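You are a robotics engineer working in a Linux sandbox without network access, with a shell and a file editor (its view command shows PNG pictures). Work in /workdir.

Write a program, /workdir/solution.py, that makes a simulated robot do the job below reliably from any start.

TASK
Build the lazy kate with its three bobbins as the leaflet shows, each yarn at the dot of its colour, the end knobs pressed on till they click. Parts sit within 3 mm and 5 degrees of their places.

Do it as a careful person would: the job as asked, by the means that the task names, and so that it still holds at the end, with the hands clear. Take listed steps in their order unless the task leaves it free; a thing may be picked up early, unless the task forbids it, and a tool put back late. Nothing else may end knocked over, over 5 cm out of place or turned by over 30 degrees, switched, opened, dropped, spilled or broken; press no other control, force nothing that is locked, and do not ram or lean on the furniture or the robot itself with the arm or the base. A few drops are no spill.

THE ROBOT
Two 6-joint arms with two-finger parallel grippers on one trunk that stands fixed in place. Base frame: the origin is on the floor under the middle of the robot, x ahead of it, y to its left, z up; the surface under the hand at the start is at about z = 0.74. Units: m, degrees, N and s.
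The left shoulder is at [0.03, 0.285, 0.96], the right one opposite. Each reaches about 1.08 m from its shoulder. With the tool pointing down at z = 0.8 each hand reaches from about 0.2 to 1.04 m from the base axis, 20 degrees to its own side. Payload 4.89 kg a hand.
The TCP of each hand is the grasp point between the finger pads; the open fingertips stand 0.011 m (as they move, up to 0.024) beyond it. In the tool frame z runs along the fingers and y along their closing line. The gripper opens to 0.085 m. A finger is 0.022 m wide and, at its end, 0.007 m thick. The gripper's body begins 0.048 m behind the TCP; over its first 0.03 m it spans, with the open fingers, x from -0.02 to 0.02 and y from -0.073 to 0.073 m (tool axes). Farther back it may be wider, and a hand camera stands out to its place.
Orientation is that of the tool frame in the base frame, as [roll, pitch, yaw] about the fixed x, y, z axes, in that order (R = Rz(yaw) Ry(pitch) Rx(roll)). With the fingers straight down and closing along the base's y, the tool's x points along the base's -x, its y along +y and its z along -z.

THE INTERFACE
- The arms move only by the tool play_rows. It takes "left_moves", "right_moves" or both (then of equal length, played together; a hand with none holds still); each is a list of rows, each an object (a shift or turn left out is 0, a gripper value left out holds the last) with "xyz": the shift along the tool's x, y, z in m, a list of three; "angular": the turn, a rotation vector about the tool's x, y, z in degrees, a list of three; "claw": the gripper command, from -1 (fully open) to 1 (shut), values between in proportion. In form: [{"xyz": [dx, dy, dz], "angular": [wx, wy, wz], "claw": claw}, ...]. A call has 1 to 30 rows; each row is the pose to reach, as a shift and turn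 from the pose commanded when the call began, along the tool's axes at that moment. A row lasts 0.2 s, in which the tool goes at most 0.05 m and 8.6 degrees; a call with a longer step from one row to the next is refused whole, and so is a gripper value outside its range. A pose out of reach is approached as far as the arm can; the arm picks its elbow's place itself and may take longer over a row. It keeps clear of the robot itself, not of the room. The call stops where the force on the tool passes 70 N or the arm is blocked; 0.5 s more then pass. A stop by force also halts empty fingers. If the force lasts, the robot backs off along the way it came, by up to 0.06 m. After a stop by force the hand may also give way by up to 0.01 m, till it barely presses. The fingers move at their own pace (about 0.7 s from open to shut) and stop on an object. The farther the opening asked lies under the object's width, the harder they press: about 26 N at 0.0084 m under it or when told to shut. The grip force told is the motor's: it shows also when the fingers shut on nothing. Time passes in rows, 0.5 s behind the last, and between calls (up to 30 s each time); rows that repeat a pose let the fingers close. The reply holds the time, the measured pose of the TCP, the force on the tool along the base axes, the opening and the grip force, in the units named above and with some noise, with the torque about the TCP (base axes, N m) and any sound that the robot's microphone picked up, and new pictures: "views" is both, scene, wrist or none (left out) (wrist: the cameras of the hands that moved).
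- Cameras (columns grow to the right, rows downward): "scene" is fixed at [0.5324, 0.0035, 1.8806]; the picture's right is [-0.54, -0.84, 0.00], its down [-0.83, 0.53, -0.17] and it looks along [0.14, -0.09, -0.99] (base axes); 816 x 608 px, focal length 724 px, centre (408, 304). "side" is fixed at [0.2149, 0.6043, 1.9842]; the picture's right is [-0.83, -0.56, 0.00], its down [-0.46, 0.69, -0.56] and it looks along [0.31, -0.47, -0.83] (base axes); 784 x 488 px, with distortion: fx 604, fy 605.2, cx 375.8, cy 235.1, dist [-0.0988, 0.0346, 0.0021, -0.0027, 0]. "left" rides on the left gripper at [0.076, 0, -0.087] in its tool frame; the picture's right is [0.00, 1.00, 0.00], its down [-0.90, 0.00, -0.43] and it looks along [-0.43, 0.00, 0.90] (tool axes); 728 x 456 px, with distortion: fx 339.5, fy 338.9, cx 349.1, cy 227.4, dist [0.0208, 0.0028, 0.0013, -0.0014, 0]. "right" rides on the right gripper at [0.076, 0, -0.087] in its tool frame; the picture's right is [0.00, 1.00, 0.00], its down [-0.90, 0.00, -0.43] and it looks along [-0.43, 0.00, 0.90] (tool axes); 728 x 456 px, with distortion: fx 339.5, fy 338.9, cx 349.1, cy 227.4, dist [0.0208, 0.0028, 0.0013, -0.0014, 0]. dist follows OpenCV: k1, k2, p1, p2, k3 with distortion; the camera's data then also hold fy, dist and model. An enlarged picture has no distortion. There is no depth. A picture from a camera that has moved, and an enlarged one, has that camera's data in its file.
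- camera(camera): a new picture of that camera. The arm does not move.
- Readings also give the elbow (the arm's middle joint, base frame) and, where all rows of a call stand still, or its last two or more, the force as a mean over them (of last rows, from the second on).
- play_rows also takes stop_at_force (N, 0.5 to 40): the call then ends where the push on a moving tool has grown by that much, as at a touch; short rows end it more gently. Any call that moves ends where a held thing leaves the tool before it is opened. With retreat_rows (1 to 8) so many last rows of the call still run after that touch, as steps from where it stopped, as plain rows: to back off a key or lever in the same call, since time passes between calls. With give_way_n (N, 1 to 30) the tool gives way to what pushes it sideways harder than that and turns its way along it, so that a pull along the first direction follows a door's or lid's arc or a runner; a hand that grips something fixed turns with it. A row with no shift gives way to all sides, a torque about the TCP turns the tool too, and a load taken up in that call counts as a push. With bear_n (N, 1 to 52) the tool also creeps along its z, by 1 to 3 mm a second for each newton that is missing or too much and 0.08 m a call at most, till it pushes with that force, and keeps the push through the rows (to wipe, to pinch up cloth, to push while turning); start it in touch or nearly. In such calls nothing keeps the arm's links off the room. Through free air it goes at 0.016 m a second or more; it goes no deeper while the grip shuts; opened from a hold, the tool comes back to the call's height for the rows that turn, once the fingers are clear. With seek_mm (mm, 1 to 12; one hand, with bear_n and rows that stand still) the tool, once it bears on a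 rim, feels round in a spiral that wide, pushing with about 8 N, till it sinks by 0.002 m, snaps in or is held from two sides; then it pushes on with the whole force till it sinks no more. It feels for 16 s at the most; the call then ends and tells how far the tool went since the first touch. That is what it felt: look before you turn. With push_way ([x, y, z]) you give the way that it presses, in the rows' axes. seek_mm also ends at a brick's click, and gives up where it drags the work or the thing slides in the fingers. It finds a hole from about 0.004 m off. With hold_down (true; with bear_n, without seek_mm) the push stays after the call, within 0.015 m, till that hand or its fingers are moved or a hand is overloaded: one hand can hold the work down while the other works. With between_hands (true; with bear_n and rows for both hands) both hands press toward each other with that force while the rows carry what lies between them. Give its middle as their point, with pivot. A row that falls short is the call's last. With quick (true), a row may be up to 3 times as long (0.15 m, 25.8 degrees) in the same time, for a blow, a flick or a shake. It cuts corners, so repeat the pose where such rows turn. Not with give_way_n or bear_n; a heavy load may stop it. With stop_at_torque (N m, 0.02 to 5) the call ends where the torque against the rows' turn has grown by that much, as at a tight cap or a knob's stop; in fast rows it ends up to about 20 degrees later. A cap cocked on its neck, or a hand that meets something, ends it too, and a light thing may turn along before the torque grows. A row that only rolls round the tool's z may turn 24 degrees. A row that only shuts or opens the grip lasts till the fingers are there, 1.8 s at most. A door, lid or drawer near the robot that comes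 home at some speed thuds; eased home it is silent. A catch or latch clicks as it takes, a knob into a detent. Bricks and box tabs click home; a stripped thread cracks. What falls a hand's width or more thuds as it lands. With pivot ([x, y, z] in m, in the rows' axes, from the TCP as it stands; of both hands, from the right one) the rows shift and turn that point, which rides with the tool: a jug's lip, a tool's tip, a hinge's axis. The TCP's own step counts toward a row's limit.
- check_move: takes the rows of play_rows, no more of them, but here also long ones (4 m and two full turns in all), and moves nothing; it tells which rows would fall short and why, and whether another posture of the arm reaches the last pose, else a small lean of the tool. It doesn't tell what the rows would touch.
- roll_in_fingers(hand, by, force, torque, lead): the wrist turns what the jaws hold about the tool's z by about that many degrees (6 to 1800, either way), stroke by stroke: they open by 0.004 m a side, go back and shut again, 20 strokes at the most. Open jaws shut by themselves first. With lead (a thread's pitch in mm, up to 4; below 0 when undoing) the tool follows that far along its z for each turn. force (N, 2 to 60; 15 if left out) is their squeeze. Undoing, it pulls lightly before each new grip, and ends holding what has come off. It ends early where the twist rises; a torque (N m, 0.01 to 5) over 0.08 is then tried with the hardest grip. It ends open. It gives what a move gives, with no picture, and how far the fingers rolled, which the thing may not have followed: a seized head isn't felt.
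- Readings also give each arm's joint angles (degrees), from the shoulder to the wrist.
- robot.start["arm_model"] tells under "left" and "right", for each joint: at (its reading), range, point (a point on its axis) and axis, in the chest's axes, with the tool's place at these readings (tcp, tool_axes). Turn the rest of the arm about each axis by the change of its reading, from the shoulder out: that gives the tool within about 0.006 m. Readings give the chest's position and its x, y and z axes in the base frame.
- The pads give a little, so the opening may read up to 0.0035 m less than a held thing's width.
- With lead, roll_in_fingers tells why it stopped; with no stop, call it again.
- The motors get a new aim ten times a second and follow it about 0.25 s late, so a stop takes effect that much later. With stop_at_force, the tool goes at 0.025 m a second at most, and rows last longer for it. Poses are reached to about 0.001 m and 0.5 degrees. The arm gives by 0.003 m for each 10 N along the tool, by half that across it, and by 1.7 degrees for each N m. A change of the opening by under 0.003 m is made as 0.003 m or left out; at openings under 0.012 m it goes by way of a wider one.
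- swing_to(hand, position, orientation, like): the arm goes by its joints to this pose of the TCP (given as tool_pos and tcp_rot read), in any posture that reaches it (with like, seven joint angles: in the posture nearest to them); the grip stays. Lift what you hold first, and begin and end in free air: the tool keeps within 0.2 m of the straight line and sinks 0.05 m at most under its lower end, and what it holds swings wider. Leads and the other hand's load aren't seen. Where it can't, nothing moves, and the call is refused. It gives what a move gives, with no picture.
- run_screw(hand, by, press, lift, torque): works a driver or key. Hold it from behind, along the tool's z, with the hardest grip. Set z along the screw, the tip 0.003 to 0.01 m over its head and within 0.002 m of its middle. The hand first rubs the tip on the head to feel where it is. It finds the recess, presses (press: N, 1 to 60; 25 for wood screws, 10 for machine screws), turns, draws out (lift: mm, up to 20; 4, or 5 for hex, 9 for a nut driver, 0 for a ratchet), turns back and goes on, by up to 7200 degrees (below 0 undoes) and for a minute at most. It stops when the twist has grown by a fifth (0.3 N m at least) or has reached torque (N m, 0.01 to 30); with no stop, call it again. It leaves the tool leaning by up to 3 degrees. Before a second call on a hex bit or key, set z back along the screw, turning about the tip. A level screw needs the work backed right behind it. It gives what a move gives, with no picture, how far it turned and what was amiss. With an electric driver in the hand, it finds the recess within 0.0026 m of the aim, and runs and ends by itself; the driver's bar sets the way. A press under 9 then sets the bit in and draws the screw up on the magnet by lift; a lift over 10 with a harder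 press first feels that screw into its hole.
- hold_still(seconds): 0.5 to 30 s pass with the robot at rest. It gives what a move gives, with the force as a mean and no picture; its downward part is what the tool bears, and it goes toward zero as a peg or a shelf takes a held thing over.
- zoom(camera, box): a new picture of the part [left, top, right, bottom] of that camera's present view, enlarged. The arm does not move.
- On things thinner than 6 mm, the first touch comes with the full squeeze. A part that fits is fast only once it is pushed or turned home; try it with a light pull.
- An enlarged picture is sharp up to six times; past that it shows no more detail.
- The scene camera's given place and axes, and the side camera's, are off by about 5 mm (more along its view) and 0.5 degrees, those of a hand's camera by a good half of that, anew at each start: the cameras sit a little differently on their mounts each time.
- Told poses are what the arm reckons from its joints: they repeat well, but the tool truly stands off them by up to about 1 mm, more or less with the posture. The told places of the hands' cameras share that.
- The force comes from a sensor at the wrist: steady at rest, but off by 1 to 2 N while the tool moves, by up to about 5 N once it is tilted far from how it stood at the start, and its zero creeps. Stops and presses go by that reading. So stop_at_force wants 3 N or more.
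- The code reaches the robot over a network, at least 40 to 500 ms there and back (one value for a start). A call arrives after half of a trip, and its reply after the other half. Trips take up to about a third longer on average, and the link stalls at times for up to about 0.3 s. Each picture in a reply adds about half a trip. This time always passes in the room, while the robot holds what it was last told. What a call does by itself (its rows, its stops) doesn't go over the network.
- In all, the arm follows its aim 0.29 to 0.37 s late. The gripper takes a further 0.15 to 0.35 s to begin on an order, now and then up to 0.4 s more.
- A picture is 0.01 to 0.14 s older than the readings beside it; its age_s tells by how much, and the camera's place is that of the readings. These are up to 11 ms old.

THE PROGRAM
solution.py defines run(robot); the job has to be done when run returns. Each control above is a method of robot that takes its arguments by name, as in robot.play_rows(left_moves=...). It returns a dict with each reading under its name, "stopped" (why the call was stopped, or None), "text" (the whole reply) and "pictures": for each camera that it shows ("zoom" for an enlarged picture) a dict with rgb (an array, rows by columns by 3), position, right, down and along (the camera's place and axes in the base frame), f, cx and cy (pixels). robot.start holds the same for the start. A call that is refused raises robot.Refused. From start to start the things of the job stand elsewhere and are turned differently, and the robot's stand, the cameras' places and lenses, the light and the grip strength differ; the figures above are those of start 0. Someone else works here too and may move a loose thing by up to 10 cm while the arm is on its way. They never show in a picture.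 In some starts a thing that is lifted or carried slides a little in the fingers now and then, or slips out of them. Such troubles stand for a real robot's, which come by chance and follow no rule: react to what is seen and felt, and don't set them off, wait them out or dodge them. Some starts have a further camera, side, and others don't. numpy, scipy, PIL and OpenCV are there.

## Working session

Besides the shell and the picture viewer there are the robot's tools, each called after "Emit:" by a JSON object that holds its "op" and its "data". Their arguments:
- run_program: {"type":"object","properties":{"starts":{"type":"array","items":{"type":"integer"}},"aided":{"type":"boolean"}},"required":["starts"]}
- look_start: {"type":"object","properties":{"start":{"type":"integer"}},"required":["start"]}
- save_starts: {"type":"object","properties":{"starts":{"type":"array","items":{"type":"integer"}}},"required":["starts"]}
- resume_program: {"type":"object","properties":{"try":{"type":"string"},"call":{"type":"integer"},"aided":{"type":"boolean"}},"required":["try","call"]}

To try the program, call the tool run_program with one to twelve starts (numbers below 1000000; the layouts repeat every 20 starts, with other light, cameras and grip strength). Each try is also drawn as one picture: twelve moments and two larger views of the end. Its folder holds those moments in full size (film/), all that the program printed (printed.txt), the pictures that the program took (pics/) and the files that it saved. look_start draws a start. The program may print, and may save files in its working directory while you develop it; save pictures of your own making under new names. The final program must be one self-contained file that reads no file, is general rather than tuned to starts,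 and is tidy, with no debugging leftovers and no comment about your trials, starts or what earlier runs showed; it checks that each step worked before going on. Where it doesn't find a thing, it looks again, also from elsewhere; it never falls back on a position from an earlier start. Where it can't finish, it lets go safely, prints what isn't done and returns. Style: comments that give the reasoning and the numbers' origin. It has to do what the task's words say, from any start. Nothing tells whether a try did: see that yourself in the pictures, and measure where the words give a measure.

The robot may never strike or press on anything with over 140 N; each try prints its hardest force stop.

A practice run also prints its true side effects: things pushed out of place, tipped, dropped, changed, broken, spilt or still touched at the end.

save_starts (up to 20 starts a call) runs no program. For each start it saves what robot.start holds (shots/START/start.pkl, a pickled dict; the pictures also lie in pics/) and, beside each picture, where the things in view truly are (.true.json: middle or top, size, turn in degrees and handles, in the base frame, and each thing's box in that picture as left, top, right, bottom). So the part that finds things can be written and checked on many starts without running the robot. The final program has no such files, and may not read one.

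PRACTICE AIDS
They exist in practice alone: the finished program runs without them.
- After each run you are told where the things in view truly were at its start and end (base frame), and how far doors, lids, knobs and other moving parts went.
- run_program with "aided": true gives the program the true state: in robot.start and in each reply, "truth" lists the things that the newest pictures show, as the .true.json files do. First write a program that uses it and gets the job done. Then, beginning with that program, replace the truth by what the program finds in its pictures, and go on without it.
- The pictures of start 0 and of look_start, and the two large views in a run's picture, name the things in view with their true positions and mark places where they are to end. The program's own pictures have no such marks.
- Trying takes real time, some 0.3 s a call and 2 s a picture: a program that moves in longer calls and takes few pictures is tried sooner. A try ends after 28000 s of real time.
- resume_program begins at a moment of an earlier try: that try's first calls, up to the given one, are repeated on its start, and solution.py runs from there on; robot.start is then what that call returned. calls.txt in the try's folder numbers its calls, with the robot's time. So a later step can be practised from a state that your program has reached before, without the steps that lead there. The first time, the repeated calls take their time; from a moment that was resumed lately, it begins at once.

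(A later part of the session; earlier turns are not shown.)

```bash
cd /workdir && cat src/d_survey.py
```

```text
# --------------------------------------------------------------- surveying

# Tints are (log red/green, log blue/green, log brightness) less the table's own, which takes
# out each camera's colour cast and exposure. Mean and spread, as sampled from pictures.
TINTS = {
    "table": ((0, 0, 0), (0.05, 0.07, 0.25)),
    "shadow": ((0.03, 0, -0.6), (0.06, 0.09, 0.25)),
    "teal": ((-0.33, 0.38, -0.05), (0.06, 0.07, 0.25)),
    "cherry": ((0.22, -0.11, -0.05), (0.07, 0.1, 0.25)),
    "walnut": ((0.14, 0.08, -0.38), (0.07, 0.09, 0.2)),
    "maple": ((-0.09, 0.08, 0.35), (0.05, 0.07, 0.15)),
    "black": ((-0.2, 0.33, -0.85), (0.12, 0.1, 0.25)),
    "white": ((-0.22, 0.34, 0.5), (0.07, 0.08, 0.2)),
    "red": ((1.05, 0.37, -0.65), (0.3, 0.15, 0.35)),
    "yellow": ((-0.03, -1.0, -0.2), (0.1, 0.3, 0.35)),
    "blue": ((-0.75, 1.05, -0.45), (0.18, 0.22, 0.35)),
}
COLOURS = {"base": "cherry", "bar": "cherry", "thick tray": "teal", "thin tray": "teal", "washer": "black",
           "whorl": "walnut", "flange": "maple", "knob": "white", "rod": "steel", **{yarn + " core": yarn for yarn in YARNS}}

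TABLE_LEVEL = 0.74          # as the task tells; measured again on the base
CELL = 2.5 * MM
CELLS = np.stack(np.meshgrid(np.arange(0.36, 1.12, CELL), np.arange(-0.72, 0.7, CELL),
                             TABLE_LEVEL + 0.025, indexing="ij"), -1)[:, :, 0]      # all that the hands reach


def grown(mask, cells):
    return cv2.dilate(mask.astype(np.uint8), cv2.getStructuringElement(cv2.MORPH_ELLIPSE, (2 * cells + 1,) * 2)) > 0


def stencil(mask):
    """Weights that give 1 for a patch of just this shape: colour inside counts for it, colour round it against."""
    rim = grown(mask, 4) & ~grown(mask, 1)
    return (mask / max(mask.sum(), 1) - 0.6 * rim / max(rim.sum(), 1)).astype(np.float32)


class Chart:
    """A picture redrawn as a plan of the table, with each cell's chance of having each colour."""

    def __init__(self, view):
        self.view = view
        self.pixels = view.project(CELLS)
        self.seen = view.contains(self.pixels) & ~view.hidden(CELLS)
        tints = tint_of(view.sample(cv2.GaussianBlur(view.rgb, (0, 0), 0.7), self.pixels))
        warm = tints[self.seen & (tints[..., 1] < -0.2)][::7]
        table = np.median(warm, axis=0) if len(warm) else np.zeros(3)
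        for _ in range(8):      # the table's tint is the commonest of the warm ones
            weight = np.exp(-np.sum(((warm - table) / TINTS["table"][1]) ** 2, -1) / 2) + 1e-12
            table = weight @ warm / weight.sum() if len(warm) else table
        odds = {name: (1 + np.sum(((tints - table - mean) / spread) ** 2, -1) / 6) ** -4.5
                for name, (mean, spread) in TINTS.items()}
        total = sum(odds.values()) + 1e-3       # with a little left for "none of these"
        self.chance = {name: (odd / total * self.seen).astype(np.float32) for name, odd in odds.items()}
        # A lying rod mirrors the ceiling. That makes a thin bluish-bright streak in the colour of what it lies on.
        blue = np.log(view.sample(view.blurred(0.7), self.pixels)[..., 2])
        ground = sum(self.chance[name] for name in ("table", "shadow", "teal", "cherry"))
        bright = cv2.morphologyEx(blue, cv2.MORPH_TOPHAT, np.ones((5, 5))) / 0.2
        gap = cv2.morphologyEx(ground, cv2.MORPH_BLACKHAT, np.ones((9, 9)), borderValue=0)
        self.chance["steel"] = np.clip(bright, 0, 1) * np.clip(gap, 0, 1)

    def cell_of(self, points):
        """The (row, column) behind or in front of which the camera sees each point."""
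        return (self.view.at_height(points, CELLS[0, 0, 2]) - CELLS[0, 0])[..., :2] / CELL

    def cover(self, thing, corner, size):
        """Which cells of a window the thing covers in the picture."""
        hull = cv2.convexHull(((self.cell_of(thing.hull) - corner)[:, ::-1] * 16).astype(np.int32))
        return cv2.fillPoly(np.zeros(size, np.uint8), [hull], 255, cv2.LINE_AA, shift=4) > 200

    def erase(self, thing, margin=2, colours=None):
        covered = grown(self.cover(thing, 0, self.seen.shape), margin)
        for colour in colours or self.chance:
            self.chance[colour][covered] = 0

    def overlay(self, thing, slack):
        """The thing shifted by up to slack cells so that it covers its colour best, scored by that."""
        cells = self.cell_of(thing.hull)
        corner = cells.min(0).astype(int) - 5
        size = cells.max(0).astype(int) + 6 - corner
        rows, columns = [np.clip(np.arange(c - slack, c + s + slack), 0, n - 1) for c, s, n in zip(corner, size, self.seen.shape)]
        fill = cv2.matchTemplate(self.chance[COLOURS[thing.name]][np.ix_(rows, columns)],
                                 stencil(self.cover(thing, corner, size)), cv2.TM_CCORR)
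        shift = (np.array(np.unravel_index(fill.argmax(), fill.shape)) - slack) * CELL
        return Thing(thing.name, thing.pose.shifted([*shift, 0]), float(fill.max()))

    def peaks(self, name, count):
        """Up to count places (point, heading, score) where a patch has this thing's colour and footprint."""
        shape = SHAPES[name]
        cells = int(np.linalg.norm(shape.half) / CELL) + 5
        ticks = np.arange(-cells, cells + 1) * CELL
        around = np.stack(np.meshgrid(ticks, ticks, 0, indexing="ij"), -1)[:, :, 0]
        headings = np.arange(0, 180, 3 if shape is ROD else 5 if isinstance(shape, Board) else 180)
        fills = []
        for yaw in headings:
            footprint = shape.distance(around @ (lying(yaw) if shape is ROD else turn(UP, yaw)) + shape.middle) < 0
            fills.append(cv2.filter2D(self.chance[COLOURS[name]], -1, stencil(footprint), borderType=cv2.BORDER_CONSTANT))
        fill, best = np.max(fills, axis=0), np.argmax(fills, axis=0)
        found = []
        while len(found) < count and fill.max() > 0.15:
            at = np.unravel_index(fill.argmax(), fill.shape)
            found.append((CELLS[at], headings[best[at]], float(fill[at])))
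            fill[np.linalg.norm(CELLS - CELLS[at], axis=-1) < 0.9 * max(shape.width, shape.height)] = 0
        return found

    def leaflet(self, level):
        """The leaflet stands behind the work, on the near edge of the largest white patch."""
        white = (self.chance["white"] > 0.5) & (CELLS[..., 0] > 0.7)
        count, labels, stats, _ = cv2.connectedComponentsWithStats(
            cv2.morphologyEx(white.astype(np.uint8), cv2.MORPH_CLOSE, np.ones((3, 3))))
        if count < 2 or stats[1:, cv2.CC_STAT_AREA].max() * CELL ** 2 < 0.004:
            return None
        patch = CELLS[labels == 1 + stats[1:, cv2.CC_STAT_AREA].argmax()]
        hull = cv2.approxPolyDP(cv2.convexHull(patch[:, :2].astype(np.float32)), 5 * MM, True)[:, 0]
        near = np.argmin(np.roll(hull, -1, axis=0)[:, 1] - hull[:, 1])      # the hull runs anticlockwise
        left, right = [self.view.at_height(np.r_[hull[i % len(hull)], patch[0, 2]], level) for i in (near, near + 1)]
        R = turn(UP, heading(right - left)) @ turn([1, 0, 0], LEAFLET_LEAN)
        return Thing("leaflet", Pose((left + right) / 2 + R[:, 1] * LEAFLET.half[1], R))


def resting(shape, R, point, floor):
    """The pose of orientation R that has the shape's middle over point and its lowest part on floor."""
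    if isinstance(shape, Board):
        drop = abs(R[2]) @ shape.half
    else:
        drop = abs(R[2, 2]) * shape.half[2] + np.hypot(*R[2, :2]) * shape.radius
    return Pose(np.r_[point[:2], floor + drop] - R @ shape.middle, R)


def lying(yaw):
    """On its side, with its top toward yaw."""
    return turn(UP, yaw) @ turn([0, 1, 0], 90)


class Table:
    """What is known to stand where."""

    def __init__(self):
        self.level = TABLE_LEVEL
        self.base = None
        self.leaflet = None
        self.trays = []
        self.loose = []
        self.visited = []       # the loose things that a hand has gone to in vain
        self.built = {}         # (name, place): pose in the base's axes

    def kate(self):
        return [Thing("base", self.base)] + [Thing(name, self.base * pose) for (name, _), pose in self.built.items()]

    def things(self):
        return self.kate() + self.trays + self.loose + ([self.leaflet] if self.leaflet else [])

    def floors(self, point, doubt):
        """The levels on which a thing that is within doubt of point may rest."""
        levels, on_table = [], True
        for board in self.trays + ([Thing("base", self.base)] if self.base else []):
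            gap = outside(abs(board.pose.inverse()(point) - board.shape.middle)[:2] - board.shape.half[:2])
            levels += [self.level + board.shape.height] * int(gap < doubt)
            on_table &= gap > -doubt
        return levels + [self.level] * int(on_table)

    def missing(self, name):
        return (1 if name == "bar" or name.endswith("core") else 3) - sum(built == name for built, _ in self.built)

    def add(self, thing, place):
        self.built[thing.name, place] = self.base.inverse() * thing.pose
        self.loose = [other for other in self.loose if self.missing(other.name) and thing.distance(other.middle) > 0]

    def visit(self, name):
        """Take the likeliest such part off the list. Each visit in vain halves a place's chance."""
        def chance(thing):
            return thing.score / 2 ** sum(old.name == name and old.distance(thing.middle) < 5 * MM for old in self.visited)

        thing = max([thing for thing in self.loose if thing.name == name], key=chance, default=None)
        if thing:
            self.loose.remove(thing)
            self.visited.append(thing)
        return thing

    def find(self, chart, name, count):
        """The best count patches of this thing's colour whose edges fit its shape too."""
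        view, shape, found = chart.view, SHAPES[name], []
        for point, yaw, _ in chart.peaks(name, count + 2):
            if isinstance(shape, Board):
                turns = [turn(UP, yaw + by + half) for by in (-3, -1.5, 0, 1.5, 3) for half in (0, 180)[:1 + (shape is BASE)]]
            else:
                turns = [np.eye(3)] + [lying(yaw) for yaw in range(0, 180, 12) if shape is CORE]
            loose = shape not in (BASE, THICK_TRAY, THIN_TRAY)
            guesses = []
            for R, floor in itertools.product(turns, self.floors(point, 40 * MM) if loose else [self.level]):
                middle = view.at_height(point, resting(shape, R, point, floor)(shape.middle)[2])
                guess = chart.overlay(Thing(name, resting(shape, R, middle, floor)), 8)
                guess.score -= 0.2 * (loose and floor not in self.floors(guess.middle, 2 * MM))
                guesses.append(guess)
            fill = max(guess.score for guess in guesses)
            step = max(MM, view.pixel_size(point))
            pose, score = search([view], shape, [g.pose for g in guesses if g.score > fill - 0.06], grid(5 * MM, step), step)
            pose, _ = refine([view], shape, pose, [2 * MM, 2 * MM, 0, 0, 0, 4], (2, 1.5, 1.5))
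            found.append(Thing(name, pose, score * fill))
        kept = []
        for thing in sorted(found, key=lambda thing: -thing.score):
            if thing.score > PLAUSIBLE and all(other.distance(thing.middle) > 0 for other in kept):
                kept.append(thing)
        return kept[:count]

    def find_rods(self, chart):
        """Lying rods show as streaks. Standing, they have no colour of their own: the tray's sockets say where to look
        for them, and as the tray looks alike when turned half round, the edges seen there say on which side first."""
        view, shape, rods = chart.view, rod_top(ROD.height - SOCKET_DEPTH), []
        for point, yaw, score in chart.peaks("rod", self.missing("rod")):
            floor = max(self.floors(point, 0), default=self.level)
            if score > 0.3:
                rods.append(Thing("rod", resting(ROD, lying(yaw), view.at_height(point, floor + ROD.radius), floor), score))
        if len(rods) == self.missing("rod"):
            return rods
        for tray, half in itertools.product([tray for tray in self.trays if tray.shape is THICK_TRAY], (0, 180)):
            poses = [Pose(socket + UP * shape.height) for socket in (tray.pose * Pose(R=turn(UP, half)))(SOCKETS)]
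            step = view.pixel_size(poses[0].p) / 2
            scores = [search([view], shape, [pose], grid(3 * MM, step), step)[1] for pose in poses]
            rods += [Thing("rod", pose, (2 * score + max(scores)) / 3) for pose, score in zip(poses, scores)]
        return rods

    def find_base(self, chart):
        """Take the chart's word for the base where that is unknown or no longer fits its known place."""
        step = chart.view.pixel_size(CELLS[150, 280])

        def score(pose):
            return search([chart.view], BASE, [pose], grid(4 * MM, step), step)[1]

        for found in self.find(chart, "base", 1):
            if self.base is None:
                self.base = found.pose
            elif np.linalg.norm(found.middle - self.base(BASE.middle)) > 8 * MM and score(found.pose) > score(self.base):
                R = found.pose.R @ turn(UP, 0 if found.pose.R[:, 0] @ self.base.R[:, 0] > 0 else 180)
                self.base = resting(BASE, R, found.middle, self.level)

    def free_spots(self, near):
        """Points between the trays and the base, where there is surely table, the nearest first."""
        corners = np.concatenate([thing.hull[:, :2] for thing in self.trays + self.kate()[:1]])
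        outline = cv2.convexHull(corners.astype(np.float32))
        spots = [spot for spot in CELLS[::8, ::8].reshape(-1, 3) if cv2.pointPolygonTest(outline, tuple(spot[:2]), True) > 35 * MM]
        return sorted(spots, key=lambda spot: np.linalg.norm(spot[:2] - near))

    def survey(self, chart):
        """Replace what is known by what the chart shows, as far as it sees."""
        def out_of_sight(things):
            return [thing for thing in things if not chart.view.contains(chart.view.project(thing.middle), 20)]

        self.trays, self.loose = out_of_sight(self.trays), out_of_sight(self.loose)
        self.supplement(chart, PARTS)

    def supplement(self, chart, names):
        """Add the trays and the named parts, where the chart shows one that is not yet known."""
        self.leaflet = self.leaflet or chart.leaflet(self.level)
        if self.leaflet:
            chart.erase(self.leaflet, 4)
        for name in ("thick tray", "thin tray"):
            if all(tray.name != name for tray in self.trays):
                self.trays += self.find(chart, name, 1)
        base, *built = self.kate()
        chart.erase(base, colours=["cherry"])
        for thing in built:
            chart.erase(thing)
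        for name in filter(self.missing, names):
            known = [thing for thing in self.loose if thing.name == name]
            found = self.find_rods(chart) if name == "rod" else self.find(chart, name, self.missing(name))
            self.loose += [thing for thing in found if all(other.distance(thing.middle) > 10 * MM for other in known)]


PLAUSIBLE = 0.1
```

```bash
cd /workdir && cat src/e_hand.py; cat src/z_log.py x8.py build.py
```

```text
# ------------------------------------------------------------------ moving

FULL_OPEN = 85 * MM
CAMERA_AT = np.array([76, 0, -87]) * MM     # the hand camera in the tool frame
FAST = 45 * MM                              # a row's length in free air; 50 mm are allowed
STRETCH = 0.79                              # from the second joint to the fourth; 0.817 with a straight elbow (arm_model)


def pointing_down(yaw, lean=0):
    """At yaw 0 the fingers close along y and the camera is on the robot's side. A lean above 0 lifts that side."""
    return turn(UP, yaw) @ turn([0, 1, 0], lean) @ np.diag([-1.0, 1.0, -1.0])


def camera_on(point, R, distance, off):
    """The tool pose of orientation R whose camera sees point from distance, off degrees from the tool's z."""
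    ray = np.array([-np.sin(np.radians(off)), 0, np.cos(np.radians(off))])
    return Pose(point - R @ (CAMERA_AT + distance * ray), R)


def tip_reach(opening):
    """How far the fingertips stand beyond the TCP: they ride on 57 mm links, 11 mm out when open, 24 when shut."""
    return 0.024 - 0.057 + np.sqrt(0.057 ** 2 - (opening / 2 - 0.006) ** 2)


@functools.lru_cache(maxsize=None)
def gripper(millimetres):
    """The gripper at this opening, as boxes (the camera's first) and as points on them, in the tool frame.

    The spans (mm) are the task's figures, filled in from pictures of the hand."""
    gap, tip = millimetres / 2, tip_reach(millimetres * MM) / MM
    spans = [((62, 100), (-14, 14), (-118, -80)), ((-56, -31), (-18, 18), (-124, -80)),
             ((-42, 42), (-42, 42), (-300, -95)), ((-20, 20), (-73, 73), (-100, -48))]
    for side in (-1, 1):
        spans += [((-11, 11), (side * gap, side * (gap + 7.5)), (tip - 38, tip)),
                  ((-9, 9), (side * (gap + 7.5), side * (gap + 15)), (tip - 42, tip - 6)),
                  ((-18, 18), (side * gap, side * (gap + 38)), (tip - 65, tip - 41))]
    boxes, points = [], []
    for span in np.sort(spans):
        size = np.ptp(span, axis=1)
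        boxes.append((Board(size), Pose(np.r_[span[:2].mean(axis=1), span[2, 1]] * MM)))
        lattice = np.array(list(itertools.product(*[np.linspace(*ends, min(8, 2 + int(s / 6))) for ends, s in zip(span, size)])))
        points.append(lattice[np.any(np.isclose(lattice[..., None], span), axis=(1, 2))] * MM)
    return boxes, np.concatenate(points)


def clearance(tool, opening, things):
    """The least gap between the gripper, on its way straight down to this pose, and those things that reach up to it."""
    boxes, points = gripper(round(opening / MM))
    points, gaps, hulls = tool(points), [], []
    for thing in things:
        top = thing.hull[:, 2].max()
        rises = np.arange(0, top - points[:, 2].min(), 8 * MM)[:, None, None] * UP
        if len(rises):
            gaps.append(thing.distance(points[points[:, 2] < top + 10 * MM] + rises).min())
            hulls += list(tool.inverse()(thing.hull - rises))
    return min(gaps + [box.distance(np.concatenate(hulls) - at.p).min() for box, at in boxes]) if gaps else 1.0


class Load(Thing):
    """A thing in the fingers, placed in the tool frame."""

    def __init__(self, name, pose):
        super().__init__(name, pose)
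        self.foot = pose(-self.shape.height * UP)
        self.tilt = angle_between(pose.axis, -UP)

    @classmethod
    def taken(cls, thing, tool):
        """The flat pads centre the thing, and square it to their closing line."""
        pose = tool.inverse() * thing.pose
        axis = unit(pose.axis * [1, 0, 1])
        R = np.column_stack([np.cross([0, 1, 0], axis), [0, 1, 0], axis])
        return cls(thing.name, Pose(pose(thing.shape.middle) * [1, 0, 1] - R @ thing.shape.middle, R))

    def upright(self, yaw):
        """The tool's orientation, about yaw, in which the load stands upright."""
        R = pointing_down(yaw)
        return swing(R @ self.pose.axis, UP) @ R

    def level(self, yaw):
        """The tool's orientation, about yaw, in which the load lies level."""
        R = pointing_down(yaw)
        return swing(R @ self.pose.axis, R @ self.pose.axis * [1, 1, 0]) @ R

    def over(self, point, yaw):
        """The tool's pose in which the load stands upright with its lower end at point."""
        R = self.upright(yaw)
        return Pose(point - R @ self.foot, R)


class Hand:
    def __init__(self, robot, side):
        self.robot, self.side = robot, side
        self.outward = 1 if side == "left" else -1
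        self.shoulder = np.array([0.06, 0.42 * self.outward, 0.96])     # where the first two joints' axes cross
        self.clicks = 0
        self.read(robot.start)
        self.aim = self.pose        # the commanded pose, from which rows are reckoned
        self.lens = View(robot.start["pictures"][side])
        self.eye = self.pose.inverse() * self.lens.told
        self.mount = Pose()
        self.load = None

    def read(self, reply):
        self.reply = reply
        self.pose = Pose(reply[self.side + "_tool_pos"],
                         Rotation.from_euler("xyz", reply[self.side + "_tcp_rot"], degrees=True).as_matrix())
        self.opening = reply[self.side + "_width"]
        self.clicks += sum(line.startswith("heard") and ("snap" in line or "click" in line) for line in reply["text"].splitlines())

    def rows_to(self, targets, step):
        """Poses that lead from the aim through the targets, 8 degrees and a step (one, or one a target) apart at most."""
        poses, last = [], self.aim
        for target, step in zip(targets, np.broadcast_to(step, len(targets))):
            six = last.offset_to(target)
            count = int(np.ceil(max(np.linalg.norm(six[:3]) / step, np.degrees(np.linalg.norm(six[3:])) / 8, 1e-6)))
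            poses += [last.nudged(six * k / count) for k in range(1, count + 1)]
            last = target
        return poses

    def row(self, pose):
        relative = self.aim.inverse() * pose
        return {"xyz": relative.p.tolist(), "angular": Rotation.from_matrix(relative.R).as_rotvec(degrees=True).tolist()}

    def move(self, *targets, step=FAST, opening=None, **feel):
        """Go through the targets, and come to rest. With options to feel its way by, the move may end early."""
        poses = self.rows_to(targets, step)
        poses += poses[-1:] * (not feel)
        for first in range(0, len(poses), 30):
            part = poses[first:first + 30]
            rows = [self.row(pose) for pose in part]
            if opening is not None:
                rows[0]["claw"] = float(np.clip(1 - 2 * opening / FULL_OPEN, -1, 1))
            self.read(self.robot.play_rows(**{self.side + "_moves": rows}, **feel))
            self.aim = part[-1]
            if self.reply["stopped"]:
                break
        # The arm's own aim shifts unseen where it stops or falls short, so ours is drawn toward the readings.
        error = self.aim.offset_to(self.pose)
        astray = self.reply["stopped"] or np.linalg.norm(error[:3]) > 8 * MM or np.linalg.norm(error[3:]) > np.radians(2)
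        self.aim = self.pose if astray else self.aim.nudged(0.4 * error)
        if self.load and not self.grips(self.load.shape):
            lost, self.load = self.load, None
            raise Setback(f"the {lost.name} has left the fingers")
        if astray and not feel:
            raise Setback(f"the {self.side} arm did not arrive: {self.reply['stopped']}")

    def grips(self, shape):
        """Whether the opening fits the shape; pads and rubber give by a few millimetres."""
        return -2.5 * MM < shape.width - self.opening < (10 * MM if shape is WASHER else 4 * MM)

    def burden(self):
        """At rest: the upward force on the tool, and the torque about the fingers' closing line."""
        self.read(self.robot.hold_still(seconds=0.6))
        return np.array([self.reply[self.side + "_force"][2], self.reply[self.side + "_wrist_torque"] @ self.pose.R[:, 1]])

    def line_up(self, target, point, within):
        """Steer out what joint friction leaves between a point of the tool and its place in target.

        The tool sinks 2 mm with each correction, so that no joint has to reverse for the way down."""
        for _ in range(4):
            error = (self.pose * Pose(point)).offset_to(target * Pose(point)) * [1, 1, 0, 1, 1, 1]
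            if np.linalg.norm(error[:2]) < within and abs(error[5]) < within / 0.1:
                break
            self.move((self.aim * Pose(point)).nudged(0.7 * error).raised(-2 * MM) * Pose(-point))

    def overreach(self, pose):
        """By how much the arm would be stretched too far. The lengths are those of arm_model.

        The arm folds in an upright plane that passes 134 mm outside the wrist, and the 100 mm link
        between its fourth joint and the wrist lies in that plane, square to the tool."""
        wrist = pose([0, 0, -0.242]) - self.shoulder
        ahead = np.sqrt(max(wrist[0] ** 2 + wrist[1] ** 2 - 0.134 ** 2, 1e-6))
        way = turn(UP, heading(wrist) + self.outward * np.degrees(np.arctan2(0.134, ahead)))[:, 0]
        link = 0.1 * unit([-pose.axis[2], pose.axis @ way])
        return max(0, ahead - link[0] - np.sqrt(max(STRETCH ** 2 - (wrist[2] - link[1]) ** 2, 0)))

    def within_reach(self, pose):
        """The pose, drawn in level toward the shoulder as far as need be."""
        return pose.shifted(unit((self.shoulder - pose([0, 0, -0.242])) * [1, 1, 0]) * self.overreach(pose))

    def reaches(self, pose):
        return self.overreach(pose) < 30 * MM and "fall short" not in self.robot.check_move(**{self.side + "_moves": [self.row(pose)]})["text"]

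    def carried(self):
        return Thing(self.load.name, self.pose * self.load.pose)

    def look(self, points=None, margin=0, at_load=False):
        """A picture: the whole view, or the part round these points, at most six times enlarged."""
        if points is None:
            picture = self.robot.camera(camera=self.side)["pictures"][self.side]
        else:
            camera = self.pose * self.eye * self.mount
            ways = np.vstack([camera.R.T[:2], -camera.R.T[:2]])
            pixels = self.lens.project(np.reshape(points, (-1, 1, 3)) + margin * ways, camera).reshape(-1, 2)
            pixels = np.clip(pixels, 0, self.lens.size)
            half = self.lens.size * np.clip(np.max(np.ptp(pixels, axis=0) / self.lens.size), 1 / 6, 0.98) / 2
            middle = np.clip((pixels.min(0) + pixels.max(0)) / 2, half, self.lens.size - half)
            picture = self.robot.zoom(camera=self.side, box=np.r_[middle - half, middle + half].tolist())["pictures"]["zoom"]
        view = View(picture, self.mount)
        view.blockers = [(box, self.pose * at) for box, at in gripper(round(self.opening / MM))[0][4 if at_load else 1:]]
        if self.load and not at_load:
            view.blockers.append((self.load.shape, self.carried().pose))
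        return view
import sys,time,traceback
np.set_printoptions(precision=4,suppress=True,linewidth=200)
_F=open('log.txt','w')
def LOG(*a): print(*a,file=_F,flush=True)
_move=Hand.move
def move(h,*t,**o):
    try: return _move(h,*t,**o)
    finally:
        r=h.reply;extra=[l for l in r['text'].split('\n') if not l.startswith(('left','right','chest','time'))]
        LOG('  ',h.side[0],r['time'],sys._getframe(1).f_code.co_name,np.round(t[-1].p,4),'e',np.round((h.pose.p-t[-1].p)*1000,1),np.degrees(t[-1].offset_to(h.pose)[3:]).round(1),'F',r[h.side+'_force'],'w',h.opening,{k:v for k,v in o.items() if k!='step'} or '',[e[:160] for e in extra] or '')
Hand.move=move
_fit=fit
def fit(views,shape,poses,shifts,step,doubt):
    t0=time.process_time();poses=list(poses);p,s=_fit(views,shape,poses,shifts,step,doubt);g=poses[len(poses)//2]
    if sys._getframe(1).f_code.co_name!='fitted' or sys._getframe(1).f_locals['odds']>0.88: LOG('    fit',sys._getframe(1).f_code.co_name,f'{s:.2f}',p.p,'d',((p.p-g.p)*1000).round(1),'lean',np.degrees(p.axis[:2]).round(1),f'n{len(poses)} {time.process_time()-t0:.1f}s')
    return p,s
def _wrap(name,after=None):
    f=getattr(Job,name)
    def g(self,*a):
        if not after: LOG('==',name,[x for x in a if isinstance(x,(str,int))])
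        try: r=f(self,*a)
        except Setback as e: LOG('!!',name,e);raise
        if after: LOG('   ',name,after(self,r,*a))
        return r
    setattr(Job,name,g)
def _things(s,*a): return ' | '.join(f"{t.name} {t.middle.round(3)} {t.score:.2f}{' L' if t.lies else ''}" for t in s.table.things())
for n in('add','press','put_down','hand_over'):_wrap(n)
_wrap('prepare',lambda s,r:(s.yarns,s.table.level,_things(s)));_wrap('look_round',lambda s,r,*a:_things(s))
_wrap('calibrate',lambda s,r,h:(h.mount.p*1000,Rotation.from_matrix(h.mount.R).as_rotvec(degrees=True),s.table.base.p,heading(s.table.base.R[:,0])))
_wrap('options',lambda s,r,h,t,p:f'{h.side} yaw {heading(-r[0][2].R[:,0]):.0f} lean {angle_between(r[0][2].axis,-UP):.0f} rating {r[0][0]:.1f} gap {r[0][1]*1000:.1f}')
_wrap('gauge',lambda s,r,h:f'{(h.load.pose.p*1000).round(1)} {np.degrees(h.load.pose.axis[:2]).round(1)} yaw {heading(h.load.pose.R[:,0]):.1f}')
_wrap('gauge_rod',lambda s,r,h:f'{(h.load.pose.p*1000).round(1)}')
_wrap('pick',lambda s,h,n,p:f'{(h.load.pose.p*1000).round(1)} {np.degrees(h.load.pose.axis[:2]).round(1)}')
_wrap('lower',lambda s,r,h,e,d,*a:f'depth {(e.p[2]-h.pose.p[2])*1000:.1f} of {d*1000:.1f} off {((e(h.load.foot)-h.pose(h.load.foot))[:2]*1000).round(1)}')
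import pickle
_LOOKS=[]
_look=Hand.look
class _Spy:
    def __init__(s,r):
        s._r=r;s.truth=None;s.n=0
        if 'left' not in r.start.get('pictures',{}) or 'right' not in r.start['pictures']:
            P={k:r.camera(camera=k)['pictures'][k] for k in('left','right')};s.start={**r.hold_still(seconds=0.5),'pictures':P}
    def __getattr__(s,k):
        v=getattr(s._r,k)
        if k in('start','Refused') or not callable(v): return v
        def f(**a):
            s.n+=1;r=v(**a)
            if k in('zoom','camera'): s.truth=r.get('truth');s.pic={q:w for q,w in list(r['pictures'].values())[0].items() if q!='rgb'}
            return r
        return f
def look(h,*a,**k):
    v=_look(h,*a,**k);who=sys._getframe(1).f_code.co_name
    _LOOKS.append(dict(who=who,n=h.robot.n,side=h.side,pose=(h.pose.p,h.pose.R),opening=h.opening,mount=(h.mount.p,h.mount.R),pic=h.robot.pic,truth=h.robot.truth,load=h.load and (h.load.name,h.load.pose.p,h.load.pose.R)))
    LOG('    look',who,'call',h.robot.n)
    T=h.robot.truth
    if T and who.startswith('gauge'):
        T=T['things'] if isinstance(T,dict) else T;m=h.carried().middle
        for t in T:
            if np.linalg.norm(np.array(t['centre'])-m)<0.04: LOG('    TRUTH',t['name'],'d',((np.array(t['centre'])-m)@h.pose.R*1000).round(1),'tilt',t.get('tilt'))
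    return v
Hand.look=look
_run=run
def run(robot):
    try: _run(_Spy(robot))
    except Exception: LOG(traceback.format_exc());raise
    finally: pickle.dump(_LOOKS,open('looks.pkl','wb'))
ATTEMPTS=4

_burden=Hand.burden
def burden(h):
    r=_burden(h);LOG('    burden',r);return r
Hand.burden=burden
_wrap('locate',lambda s,r,*a:f'{r.name} {r.middle} axis {r.pose.axis.round(2)}')
_wrap('locate_lying_rod',lambda s,r,*a:f'{r.name} {r.middle} axis {r.pose.axis.round(2)}')
_streak=streak
def streak(v,r):
    e,t=_streak(v,r);LOG('    streak',e.round(4).tolist(),np.round(t,2));return e,t
_rng=[None];_left=[3]
_insert=Job.insert
def insert(self,hand,place):
    if _rng[0] is None: _rng[0]=np.random.default_rng(int(abs(self.table.base.p[0])*1e6))
    rng=_rng[0];key=(hand.load.name,place);done=self.__dict__.setdefault('_done',set())
    if key not in done and rng.random()<{'bar':0.5}.get(hand.load.kind,0.25):
        done.add(key)
        _,yaw,waiting=self.stance(hand,hand.load,place);self.park(self.other(hand))
        high=hand.within_reach(hand.aim.raised(max(0,self.safe_level(hand,hand.aim)-hand.aim.p[2])))
        hand.move(hand.aim.raised(24*MM),step=12*MM)
        poses=hand.rows_to([high,hand.within_reach(waiting.raised(max(0,high.p[2]-waiting.p[2])))],FAST)[:30]
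        k=int(rng.integers(0,max(1,len(poses)-1)))
        rows=[hand.row(p) for p in poses];rows[k]['claw']=float(np.clip(1-2*(hand.load.shape.width+0.01)/FULL_OPEN,-1,1))
        name=hand.load.name;hand.load=None
        hand.read(self.robot.play_rows(**{hand.side+'_moves':rows}));hand.aim=hand.pose
        LOG('!! DROP',name,k,len(poses),poses[min(k+1,len(poses)-1)].p)
        raise Setback('dropped '+name)
    done.add(key)
    return _insert(self,hand,place)
Job.insert=insert
ATTEMPTS=7
import glob,sys
skip=sys.argv[1:] 
src=''.join(open(f).read() for f in sorted(glob.glob('/workdir/src/[a-y]_*.py')))
open('/workdir/sol.py','w').write(src)
if len(sys.argv)>1: open('/workdir/solution.py','w').write(src+''.join('\n\n'+open(f).read() for f in sys.argv[1:] if f!='final'))
```

```bash
cd /workdir && sed -n 1,330p src/f_job.py
```

```text
# ----------------------------------------------------------------- the job

# The leaflet's steps in their order, with how high each layer's top ends over the base. The bar
# rests on the rods' shoulders, 3 mm clear of the flanges.
TOPS = {kind: top * MM for kind, top in
        dict(rod=131, washer=9, whorl=23, core=93, flange=103, bar=118, knob=141).items()}
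BITES = {"rod": 52 * MM, "core": 25 * MM, "knob": 18 * MM}     # how far the fingertips reach down a tall part
SAFE_HEIGHT = 0.19          # over the table: the finished kate is 169 mm high
SPARE = 12 * MM             # by so much the fingers open wider than a part
SEEN = 0.2                  # the agreement from which a thing counts as seen
ATTEMPTS = 8


def parking(hand):
    """Out of the other arm's way and of the scene camera's view of the base. A load stays over the table."""
    if hand.load:
        return Pose([0.62, 0.45 * hand.outward, 1.08], hand.aim.R)
    return Pose([0.33, 0.55 * hand.outward, 1.12], pointing_down(0))


def grasps(thing):
    """The ways to take a thing: (cost, tool pose). Leaning and turning cost a little."""
    shape = thing.shape

    def tool(tips, R):
        return Pose(tips - R[:, 2] * tip_reach(shape.width), R)

    if thing.lies:
        # Leaning 45 degrees toward its top, the hand can stand it up. From above it can only move it.
        # A rod is too thin for leaning fingers.
        ways = [(0, 0, 45, min(22 * MM, shape.height / 2))]
        ways += [(6 + abs(lean) / 10, half, lean, shape.height / 2) for half in (0, 180) for lean in (0, -20, 20)]
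        for cost, half, lean, below_top in ways:
            R = pointing_down(heading(thing.pose.axis) + half, lean)
            room = shape.radius - 1.5 * MM - 11 * MM * abs(np.sin(np.radians(lean)))
            if abs(heading(-R[:, 0])) <= 110 and room > 0:
                yield cost, tool(thing.pose(-below_top * UP) + R[:, 2] * min(14 * MM, room / -R[2, 2]), R)
        return
    along = half_turn(heading(thing.pose.R[:, 0]))
    for yaw, lean in itertools.product([along] if shape is BAR else range(-90, 91, 10), (0, -15, 15, -30, 30)):
        # The lower corner of the 22 mm wide fingers stays 2 mm over what the thing stands on.
        bite = min(BITES.get(thing.kind, 1), shape.height - 2 * MM - 11 * MM * abs(np.sin(np.radians(lean))))
        if bite > 4 * MM:
            R = swing(UP, thing.pose.axis) @ pointing_down(yaw, lean)
            # The bar is taken 18 mm off its middle, which brings an end hole under the hand's camera.
            aside = turn(UP, yaw)[:, 0] * -18 * MM * (shape is BAR)
            yield abs(yaw) / 60 + abs(lean) / 5, tool(thing.pose(-bite * UP) + swing(UP, thing.pose.axis) @ aside, R)


def plain_grip(name):
    """How a standing part sits in the fingers when it is taken from straight above."""
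    thing = Thing(name, Pose())
    return Load.taken(thing, min(grasps(thing), key=lambda grasp: grasp[0])[1])


def opening_for(thing):
    return min(thing.shape.width + SPARE, FULL_OPEN)


class Job:
    def __init__(self, robot):
        self.robot = robot
        self.left, self.right = self.hands = [Hand(robot, "left"), Hand(robot, "right")]
        self.table = Table()
        self.scene_mount = Pose()
        self.yarns = []         # the dots' colours, place by place
        self.aimed_at = None    # the part last carried toward its place
        self.clicked = set()    # the places whose knobs were heard to click

    # Getting about

    def travel(self, hand, *targets, opening=None):
        """Straight up, across over everything, and down through the targets."""
        self.park(self.other(hand))
        self.fly(hand, *targets, opening=opening)

    def other(self, hand):
        return self.left if hand is self.right else self.right

    def fly(self, hand, *targets, opening=None):
        ends = hand.aim, targets[0]
        height = max(self.safe_level(hand, end) for end in ends)
        while True:
            over = [hand.within_reach(end.raised(max(0, height - end.p[2]))) for end in ends]
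            way = [over[0].nudged(k * over[0].offset_to(over[1])) for k in np.linspace(0.1, 0.9, 9)]
            if height > 1.1 or not self.table.leaflet or all(clearance(tool, FULL_OPEN, [self.table.leaflet]) > 20 * MM for tool in way):
                break
            height += 30 * MM
        legs = [[via] * int(via.p[2] > end.p[2] + 3 * MM) for via, end in zip(over, ends)]
        yaws = [heading(-end.R[:, 0]) for end in ends]
        # The last joint cannot turn through the half turn, so a wide turn is led the other way round.
        halfway = [Pose(way[4].p, pointing_down(np.mean(yaws)))] * int(abs(yaws[1] - yaws[0]) > 150)
        legs = legs[0] + halfway + legs[1]
        if hand.aim.p[2] < height - 40 * MM:        # ease off the surface, or out of a socket
            hand.move(hand.aim.raised(24 * MM), *legs, *targets, step=[12 * MM] + [FAST] * (len(legs) + len(targets)), opening=opening)
        else:
            hand.move(*legs, *targets, opening=opening)

    def safe_level(self, hand, tool):
        """The TCP's height at which the fingers and their load, turned like tool, pass over everything."""
        lowest = (hand.load.hull @ tool.R[2]).min() if hand.load else 0
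        return self.table.level + SAFE_HEIGHT + max(tip_reach(0), 10 * MM - lowest)

    def park(self, hand):
        if np.linalg.norm(hand.pose.p - parking(hand).p) > 30 * MM:
            self.fly(hand, parking(hand))

    def holder(self):
        return next((hand for hand in self.hands if hand.load), None)

    # Finding the base and the parts

    def scene(self):
        for hand in self.hands:
            self.park(hand)
        return View(self.robot.camera(camera="scene")["pictures"]["scene"], self.scene_mount)

    def hand_charts(self):
        """Wide views from the hands, for what the scene camera does not show."""
        for hand, x, y in itertools.product(self.hands, (0.62, 0.8), (0.4, 0.1)):
            self.travel(hand, hand.within_reach(Pose([x, y * hand.outward, self.table.level + 0.34], pointing_down(0))))
            yield Chart(hand.look())

    def prepare(self):
        """Measure the base and, on it, how each camera truly sits. Then list the parts."""
        self.table = table = Table()
        for chart in itertools.chain([Chart(self.scene())], self.hand_charts()):
            table.leaflet = table.leaflet or chart.leaflet(table.level)
            table.find_base(chart)
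            if table.base:
                break
        else:
            raise Setback("the base is not to be seen")
        views = self.calibrate(self.right) + self.calibrate(self.left)
        table.level = table.base.p[2] - BASE.height

        # Of the three dots, blue has the most blue against red, and yellow the least blue against green.
        tints = np.median([tint_of(view.sample(view.blurred(1.5), view.project(table.base(DOTS)))) for view in views], axis=0)
        blue, yellow = np.argmax(tints[:, 1] - tints[:, 0]), np.argmin(tints[:, 1])
        if blue == yellow or np.ptp(tints[:, 1]) < 0.5:
            raise Setback("the dots' colours are unclear")
        self.yarns = ["blue" if place == blue else "yellow" if place == yellow else "red" for place in range(3)]

        view = self.scene()
        seen, score = fit([view], BASE, [table.base], grid(24 * MM, 2 * MM), 2 * MM, [10 * MM, 10 * MM, 15 * MM, 0.5, 0.5, 1])
        if score > SEEN:
            view.camera = table.base * seen.inverse() * view.camera
            self.scene_mount = view.told.inverse() * view.camera
        table.leaflet = None
        table.survey(Chart(view))

    def calibrate(self, hand):
        """Five views of the base, from different sides and angles, fix both its pose and the camera's mount."""
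        base, views, matches = self.table.base, [], []
        for yaw, lean, distance, off in ((0, 0, 0.34, 17), (-70, 0, 0.28, 17), (0, 20, 0.28, 10), (70, 0, 0.28, 17), (0, -20, 0.28, 22)):
            self.travel(hand, hand.within_reach(camera_on(base.p, pointing_down(yaw, lean), distance, off)), opening=FULL_OPEN)
            view = hand.look(base.p, 0.11 if views else 0.15)
            turns = [0] if views else [by + half for by in (-3, -1.5, 0, 1.5, 3) for half in (0, 180)]
            poses = [resting(BASE, turn(UP, by) @ base.R, base(BASE.middle), base.p[2] - BASE.height) for by in turns]
            seen, score = fit([view], BASE, poses, grid((10 if views else 24) * MM, 1.5 * MM), 1.5 * MM, [5 * MM] * 3 + [0.5, 0.5, 1])
            if score < SEEN:
                raise Setback("the base is not where it was")
            if not views:
                base = Pose(seen.p, turn(UP, heading(seen.R[:, 0])))
            views.append(view)
            matches.append(view.match(BASE, seen, 1.5, 0.7))

        def unpack(x):
            return Pose().nudged(x[:6]), base.nudged(np.r_[x[6:9], 0, 0, x[9]])

        def errors(x):
            mount, pose = unpack(x)
            return np.concatenate([misfit(view, m, pose, view.told * mount) * np.sqrt(m[3]) for view, m in zip(views, matches)])

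        best = least_squares(errors, np.zeros(10), loss="soft_l1", f_scale=0.2, x_scale=1e-3)
        if np.median(abs(best.fun)) > 0.8:      # pixels; views that agree leave about 0.3
            raise Setback("the views of the base disagree")
        hand.mount, self.table.base = unpack(best.x)
        return views

    def sight_base(self, hand, point, margin):
        """Correct the base's place from a picture of the part round this point."""
        base, *built = self.table.kate()
        view = hand.look(point, margin)
        view.blockers += [(thing.shape, thing.pose) for thing in built]
        poses = [base.pose.nudged(np.radians([0, 0, 0, 0, 0, by])) for by in (0, -2, 2)]
        pose, score = fit([view], BASE, poses, grid(12 * MM, 1.2 * MM), 1.2 * MM, [3 * MM, 3 * MM, 0, 0, 0, 2])
        if score < SEEN:
            raise Setback("the base is not where it was")
        self.table.base = pose

    def look_round(self, attempt, name):
        """After a setback nothing is taken to be where it was. If setbacks go on, the hands look for the part too."""
        table, holder, base = self.table, self.holder(), self.table.base
        chart = Chart(self.scene())
        table.find_base(chart)
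        if not holder:
            table.survey(chart)
        if not holder and attempt % 3 == 0:
            for chart in self.hand_charts():
                table.supplement(chart, [name])
        if table.base is not base or attempt % 3 == 2:
            hand, yaw = holder or self.nearest(table.base.p), half_turn(heading(table.base.R[:, 1]))
            self.travel(hand, hand.within_reach(camera_on(table.base.p, pointing_down(yaw), 0.45, 8)))
            self.sight_base(hand, table.base.p, 0.16)

    def nearest(self, point):
        return min(self.hands, key=lambda hand: np.linalg.norm(hand.pose.p - point))

    def locate(self, views, thing, span):
        """A loose thing's pose from close views. Which level it rests on, and how, is tried out too."""
        shape, floors = thing.shape, self.table.floors(thing.middle, 25 * MM)
        if thing.kind == "rod":
            shape, floors = rod_top(ROD.height - SOCKET_DEPTH), [self.table.level + THICK_TRAY.height]
        middle = thing.pose(shape.middle)

        def guesses(turns, floors):
            for R, floor in itertools.product(turns, floors):
                height = resting(shape, R, middle, floor)(shape.middle)[2]
                yield resting(shape, R, views[0].at_height(middle, height), floor)

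        if shape is BAR:
            turns = [turn(UP, by) @ thing.pose.R for by in range(-8, 9)]
        else:
            turns = [lying(heading(thing.pose.axis) + by) for by in range(-8, 9, 4)] if thing.lies else [np.eye(3), thing.pose.R]
        pose, score = fit(views, shape, guesses(turns, floors), grid(span, MM), MM, [2 * MM, 2 * MM, MM, 1, 1, 3])

        # A disc may hang over a board's edge, a rod may lean in its socket, and a knob may have fallen on its side.
        unusual, ways = [], [turn(UP, way)[0] for way in range(0, 360, 30)]
        if thing.kind in ("washer", "whorl", "flange") and (len(floors) > 1 or score < 1.5 * SEEN):
            unusual = guesses([turn(way, by) for way in ways for by in (10, 20, 30)], [min(floors)])
        elif thing.kind == "rod" and score < 1.5 * SEEN:
            unusual = guesses([turn(way, by) for way in ways for by in (1.5, 3, 4.5)], floors)
        elif shape is KNOB and not thing.lies:
            unusual = guesses([lying(way) for way in range(0, 360, 15)], floors)
        if unusual:
            other = fit(views, shape, unusual, grid(span, 1.5 * MM), 1.5 * MM, [3 * MM] * 3 + [8] * 3)
            pose, score = other if other[1] > 1.15 * score else (pose, score)
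        if score < SEEN:
            raise Setback(f"the {thing.name} is not where it was")
        if angle_between(pose.axis, UP) < (1 if thing.kind == "rod" else 4):     # within the fit's noise
            pose = Pose(pose.p, swing(pose.axis, UP) @ pose.R)
        return Thing(thing.name, pose, thing.score)

    def locate_lying_rod(self, hand, thing):
        """Its ends lie where the lines of sight from two places, 70 mm to either side of it, meet."""
        over, across, sightings = hand.aim, unit(np.cross(UP, thing.pose.axis)), []
        for side in (-1, 1):
            hand.move(hand.within_reach(over.shifted(across * side * 70 * MM)))
            view = hand.look(thing.hull, 45 * MM)
            sightings.append((view.camera.p, *streak(view, thing)))
        eyes, ends, thicknesses = map(np.array, zip(*sightings))
        head, foot = [crossing(eyes, ends[:, end]) for end in np.argsort(thicknesses.sum(axis=0))]
        if abs(np.linalg.norm(head - foot) - ROD.height) > 8 * MM:
            raise Setback("the rod is not where it was")
        # What it mirrors seems to lie over its axis, so it is let down until it touches something.
        line = np.linspace(head, foot, 40)
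        gap = min(line[:, 2].min() - self.table.level, *[other.distance(line).min() for other in self.table.things()]) - ROD.radius
        top = line.mean(axis=0) + unit(head - foot) * ROD.height / 2 - np.clip(gap, 0, 4 * MM) * UP
        return Thing("rod", Pose(top, swing(UP, head - foot)), thing.score)

    # Taking and putting down

    def options(self, hand, thing, place):
        """The grasps as (rating, gap to other things, tool pose), the best first.

        A tight gap counts against a grasp, and so does an arm that is stretched, here or at the thing's place."""
        others = [other for other in self.table.things() if other.distance(thing.middle) < 0.25]
        rated = []
        for cost, tool in sorted(grasps(thing), key=lambda grasp: grasp[0]):
            if rated and cost > min(option[0] for option in rated) + 3.1:
                break
            gap = clearance(tool, opening_for(thing), others)
            stretch = hand.overreach(tool)
            if not thing.lies:
                stretch += self.stance(hand, Load.taken(thing, tool), place)[0]
            elif thing.shape is ROD:
                stretch += self.stance(self.other(hand), plain_grip("rod"), place)[0]
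            rated.append((cost + stretch / (2 * MM) + max(0, 7 - gap / MM) + 10 * (gap < MM), gap, tool))
        return sorted(rated, key=lambda option: option[0])

    def pick(self, name, place):
        """Go to the likeliest such part, measure it from high up and again from just above, and grip it."""
        table, thing = self.table, self.table.visit(name)
        if thing is None:
            raise Setback(f"no {name} is to be seen")
        hand = min(self.hands, key=lambda hand: self.options(hand, thing, place)[0][0] - 5 * hand.outward * (thing.middle - table.base.p)[1])
        self.park(self.other(hand))

        def approach():
            _, gap, grasp = next((option for option in self.options(hand, thing, place) if hand.reaches(option[2])), (0, 0, None))
            if grasp is None:
                raise Setback(f"the {name} is out of reach")
            tips = gripper(round(opening_for(thing) / MM))[1]
            hover = grasp.raised(thing.hull[:, 2].max() + 12 * MM - grasp(tips)[:, 2].min())
            return grasp, gap, hover, hand.within_reach(hover.raised(max(0.11, self.safe_level(hand, hover) - hover.p[2])))

        def hover_over(hover, high):
            if clearance(hover, opening_for(thing), table.things()) < 2 * MM:
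                raise Setback(f"there is no room for the hand over the {name}")
            astray = np.linalg.norm(hand.aim.offset_to(hover) * [1, 1, 0, 0.2, 0.2, 0.2])
            if astray > 1.5 * MM or hand.aim.p[2] > hover.p[2] + 10 * MM:
                hand.move(*[high] * int(astray > 20 * MM), hover)

        self.travel(hand, approach()[3], opening=opening_for(thing))
        if thing.lies and name == "rod":
            thing = self.locate_lying_rod(hand, thing)
        else:
            views = [hand.look(thing.hull, 20 * MM)]
            thing = self.locate(views, thing, 14 * MM)
            hover_over(*approach()[2:])
            views.append(hand.look(thing.hull, 8 * MM))
            thing = self.locate(views, thing, 4 * MM)
        grasp, gap, hover, high = approach()
        if gap < 0.8 * MM:
            raise Setback(f"there is no room for the fingers at the {name}")
        hover_over(hover, high)
        hand.move(grasp, step=5 * MM, stop_at_force=8)
        if hand.pose.p[2] > grasp.p[2] + 3 * MM:
            raise Setback(f"the fingers met something on their way to the {name}")
        hand.move(hand.aim, opening=0)
        if not hand.grips(thing.shape):
            hand.move(hand.aim, opening=opening_for(thing))
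            raise Setback(f"the fingers did not close on the {name}")
        hand.load = Load.taken(thing, hand.pose)
        table.visited.pop()
        return hand
```

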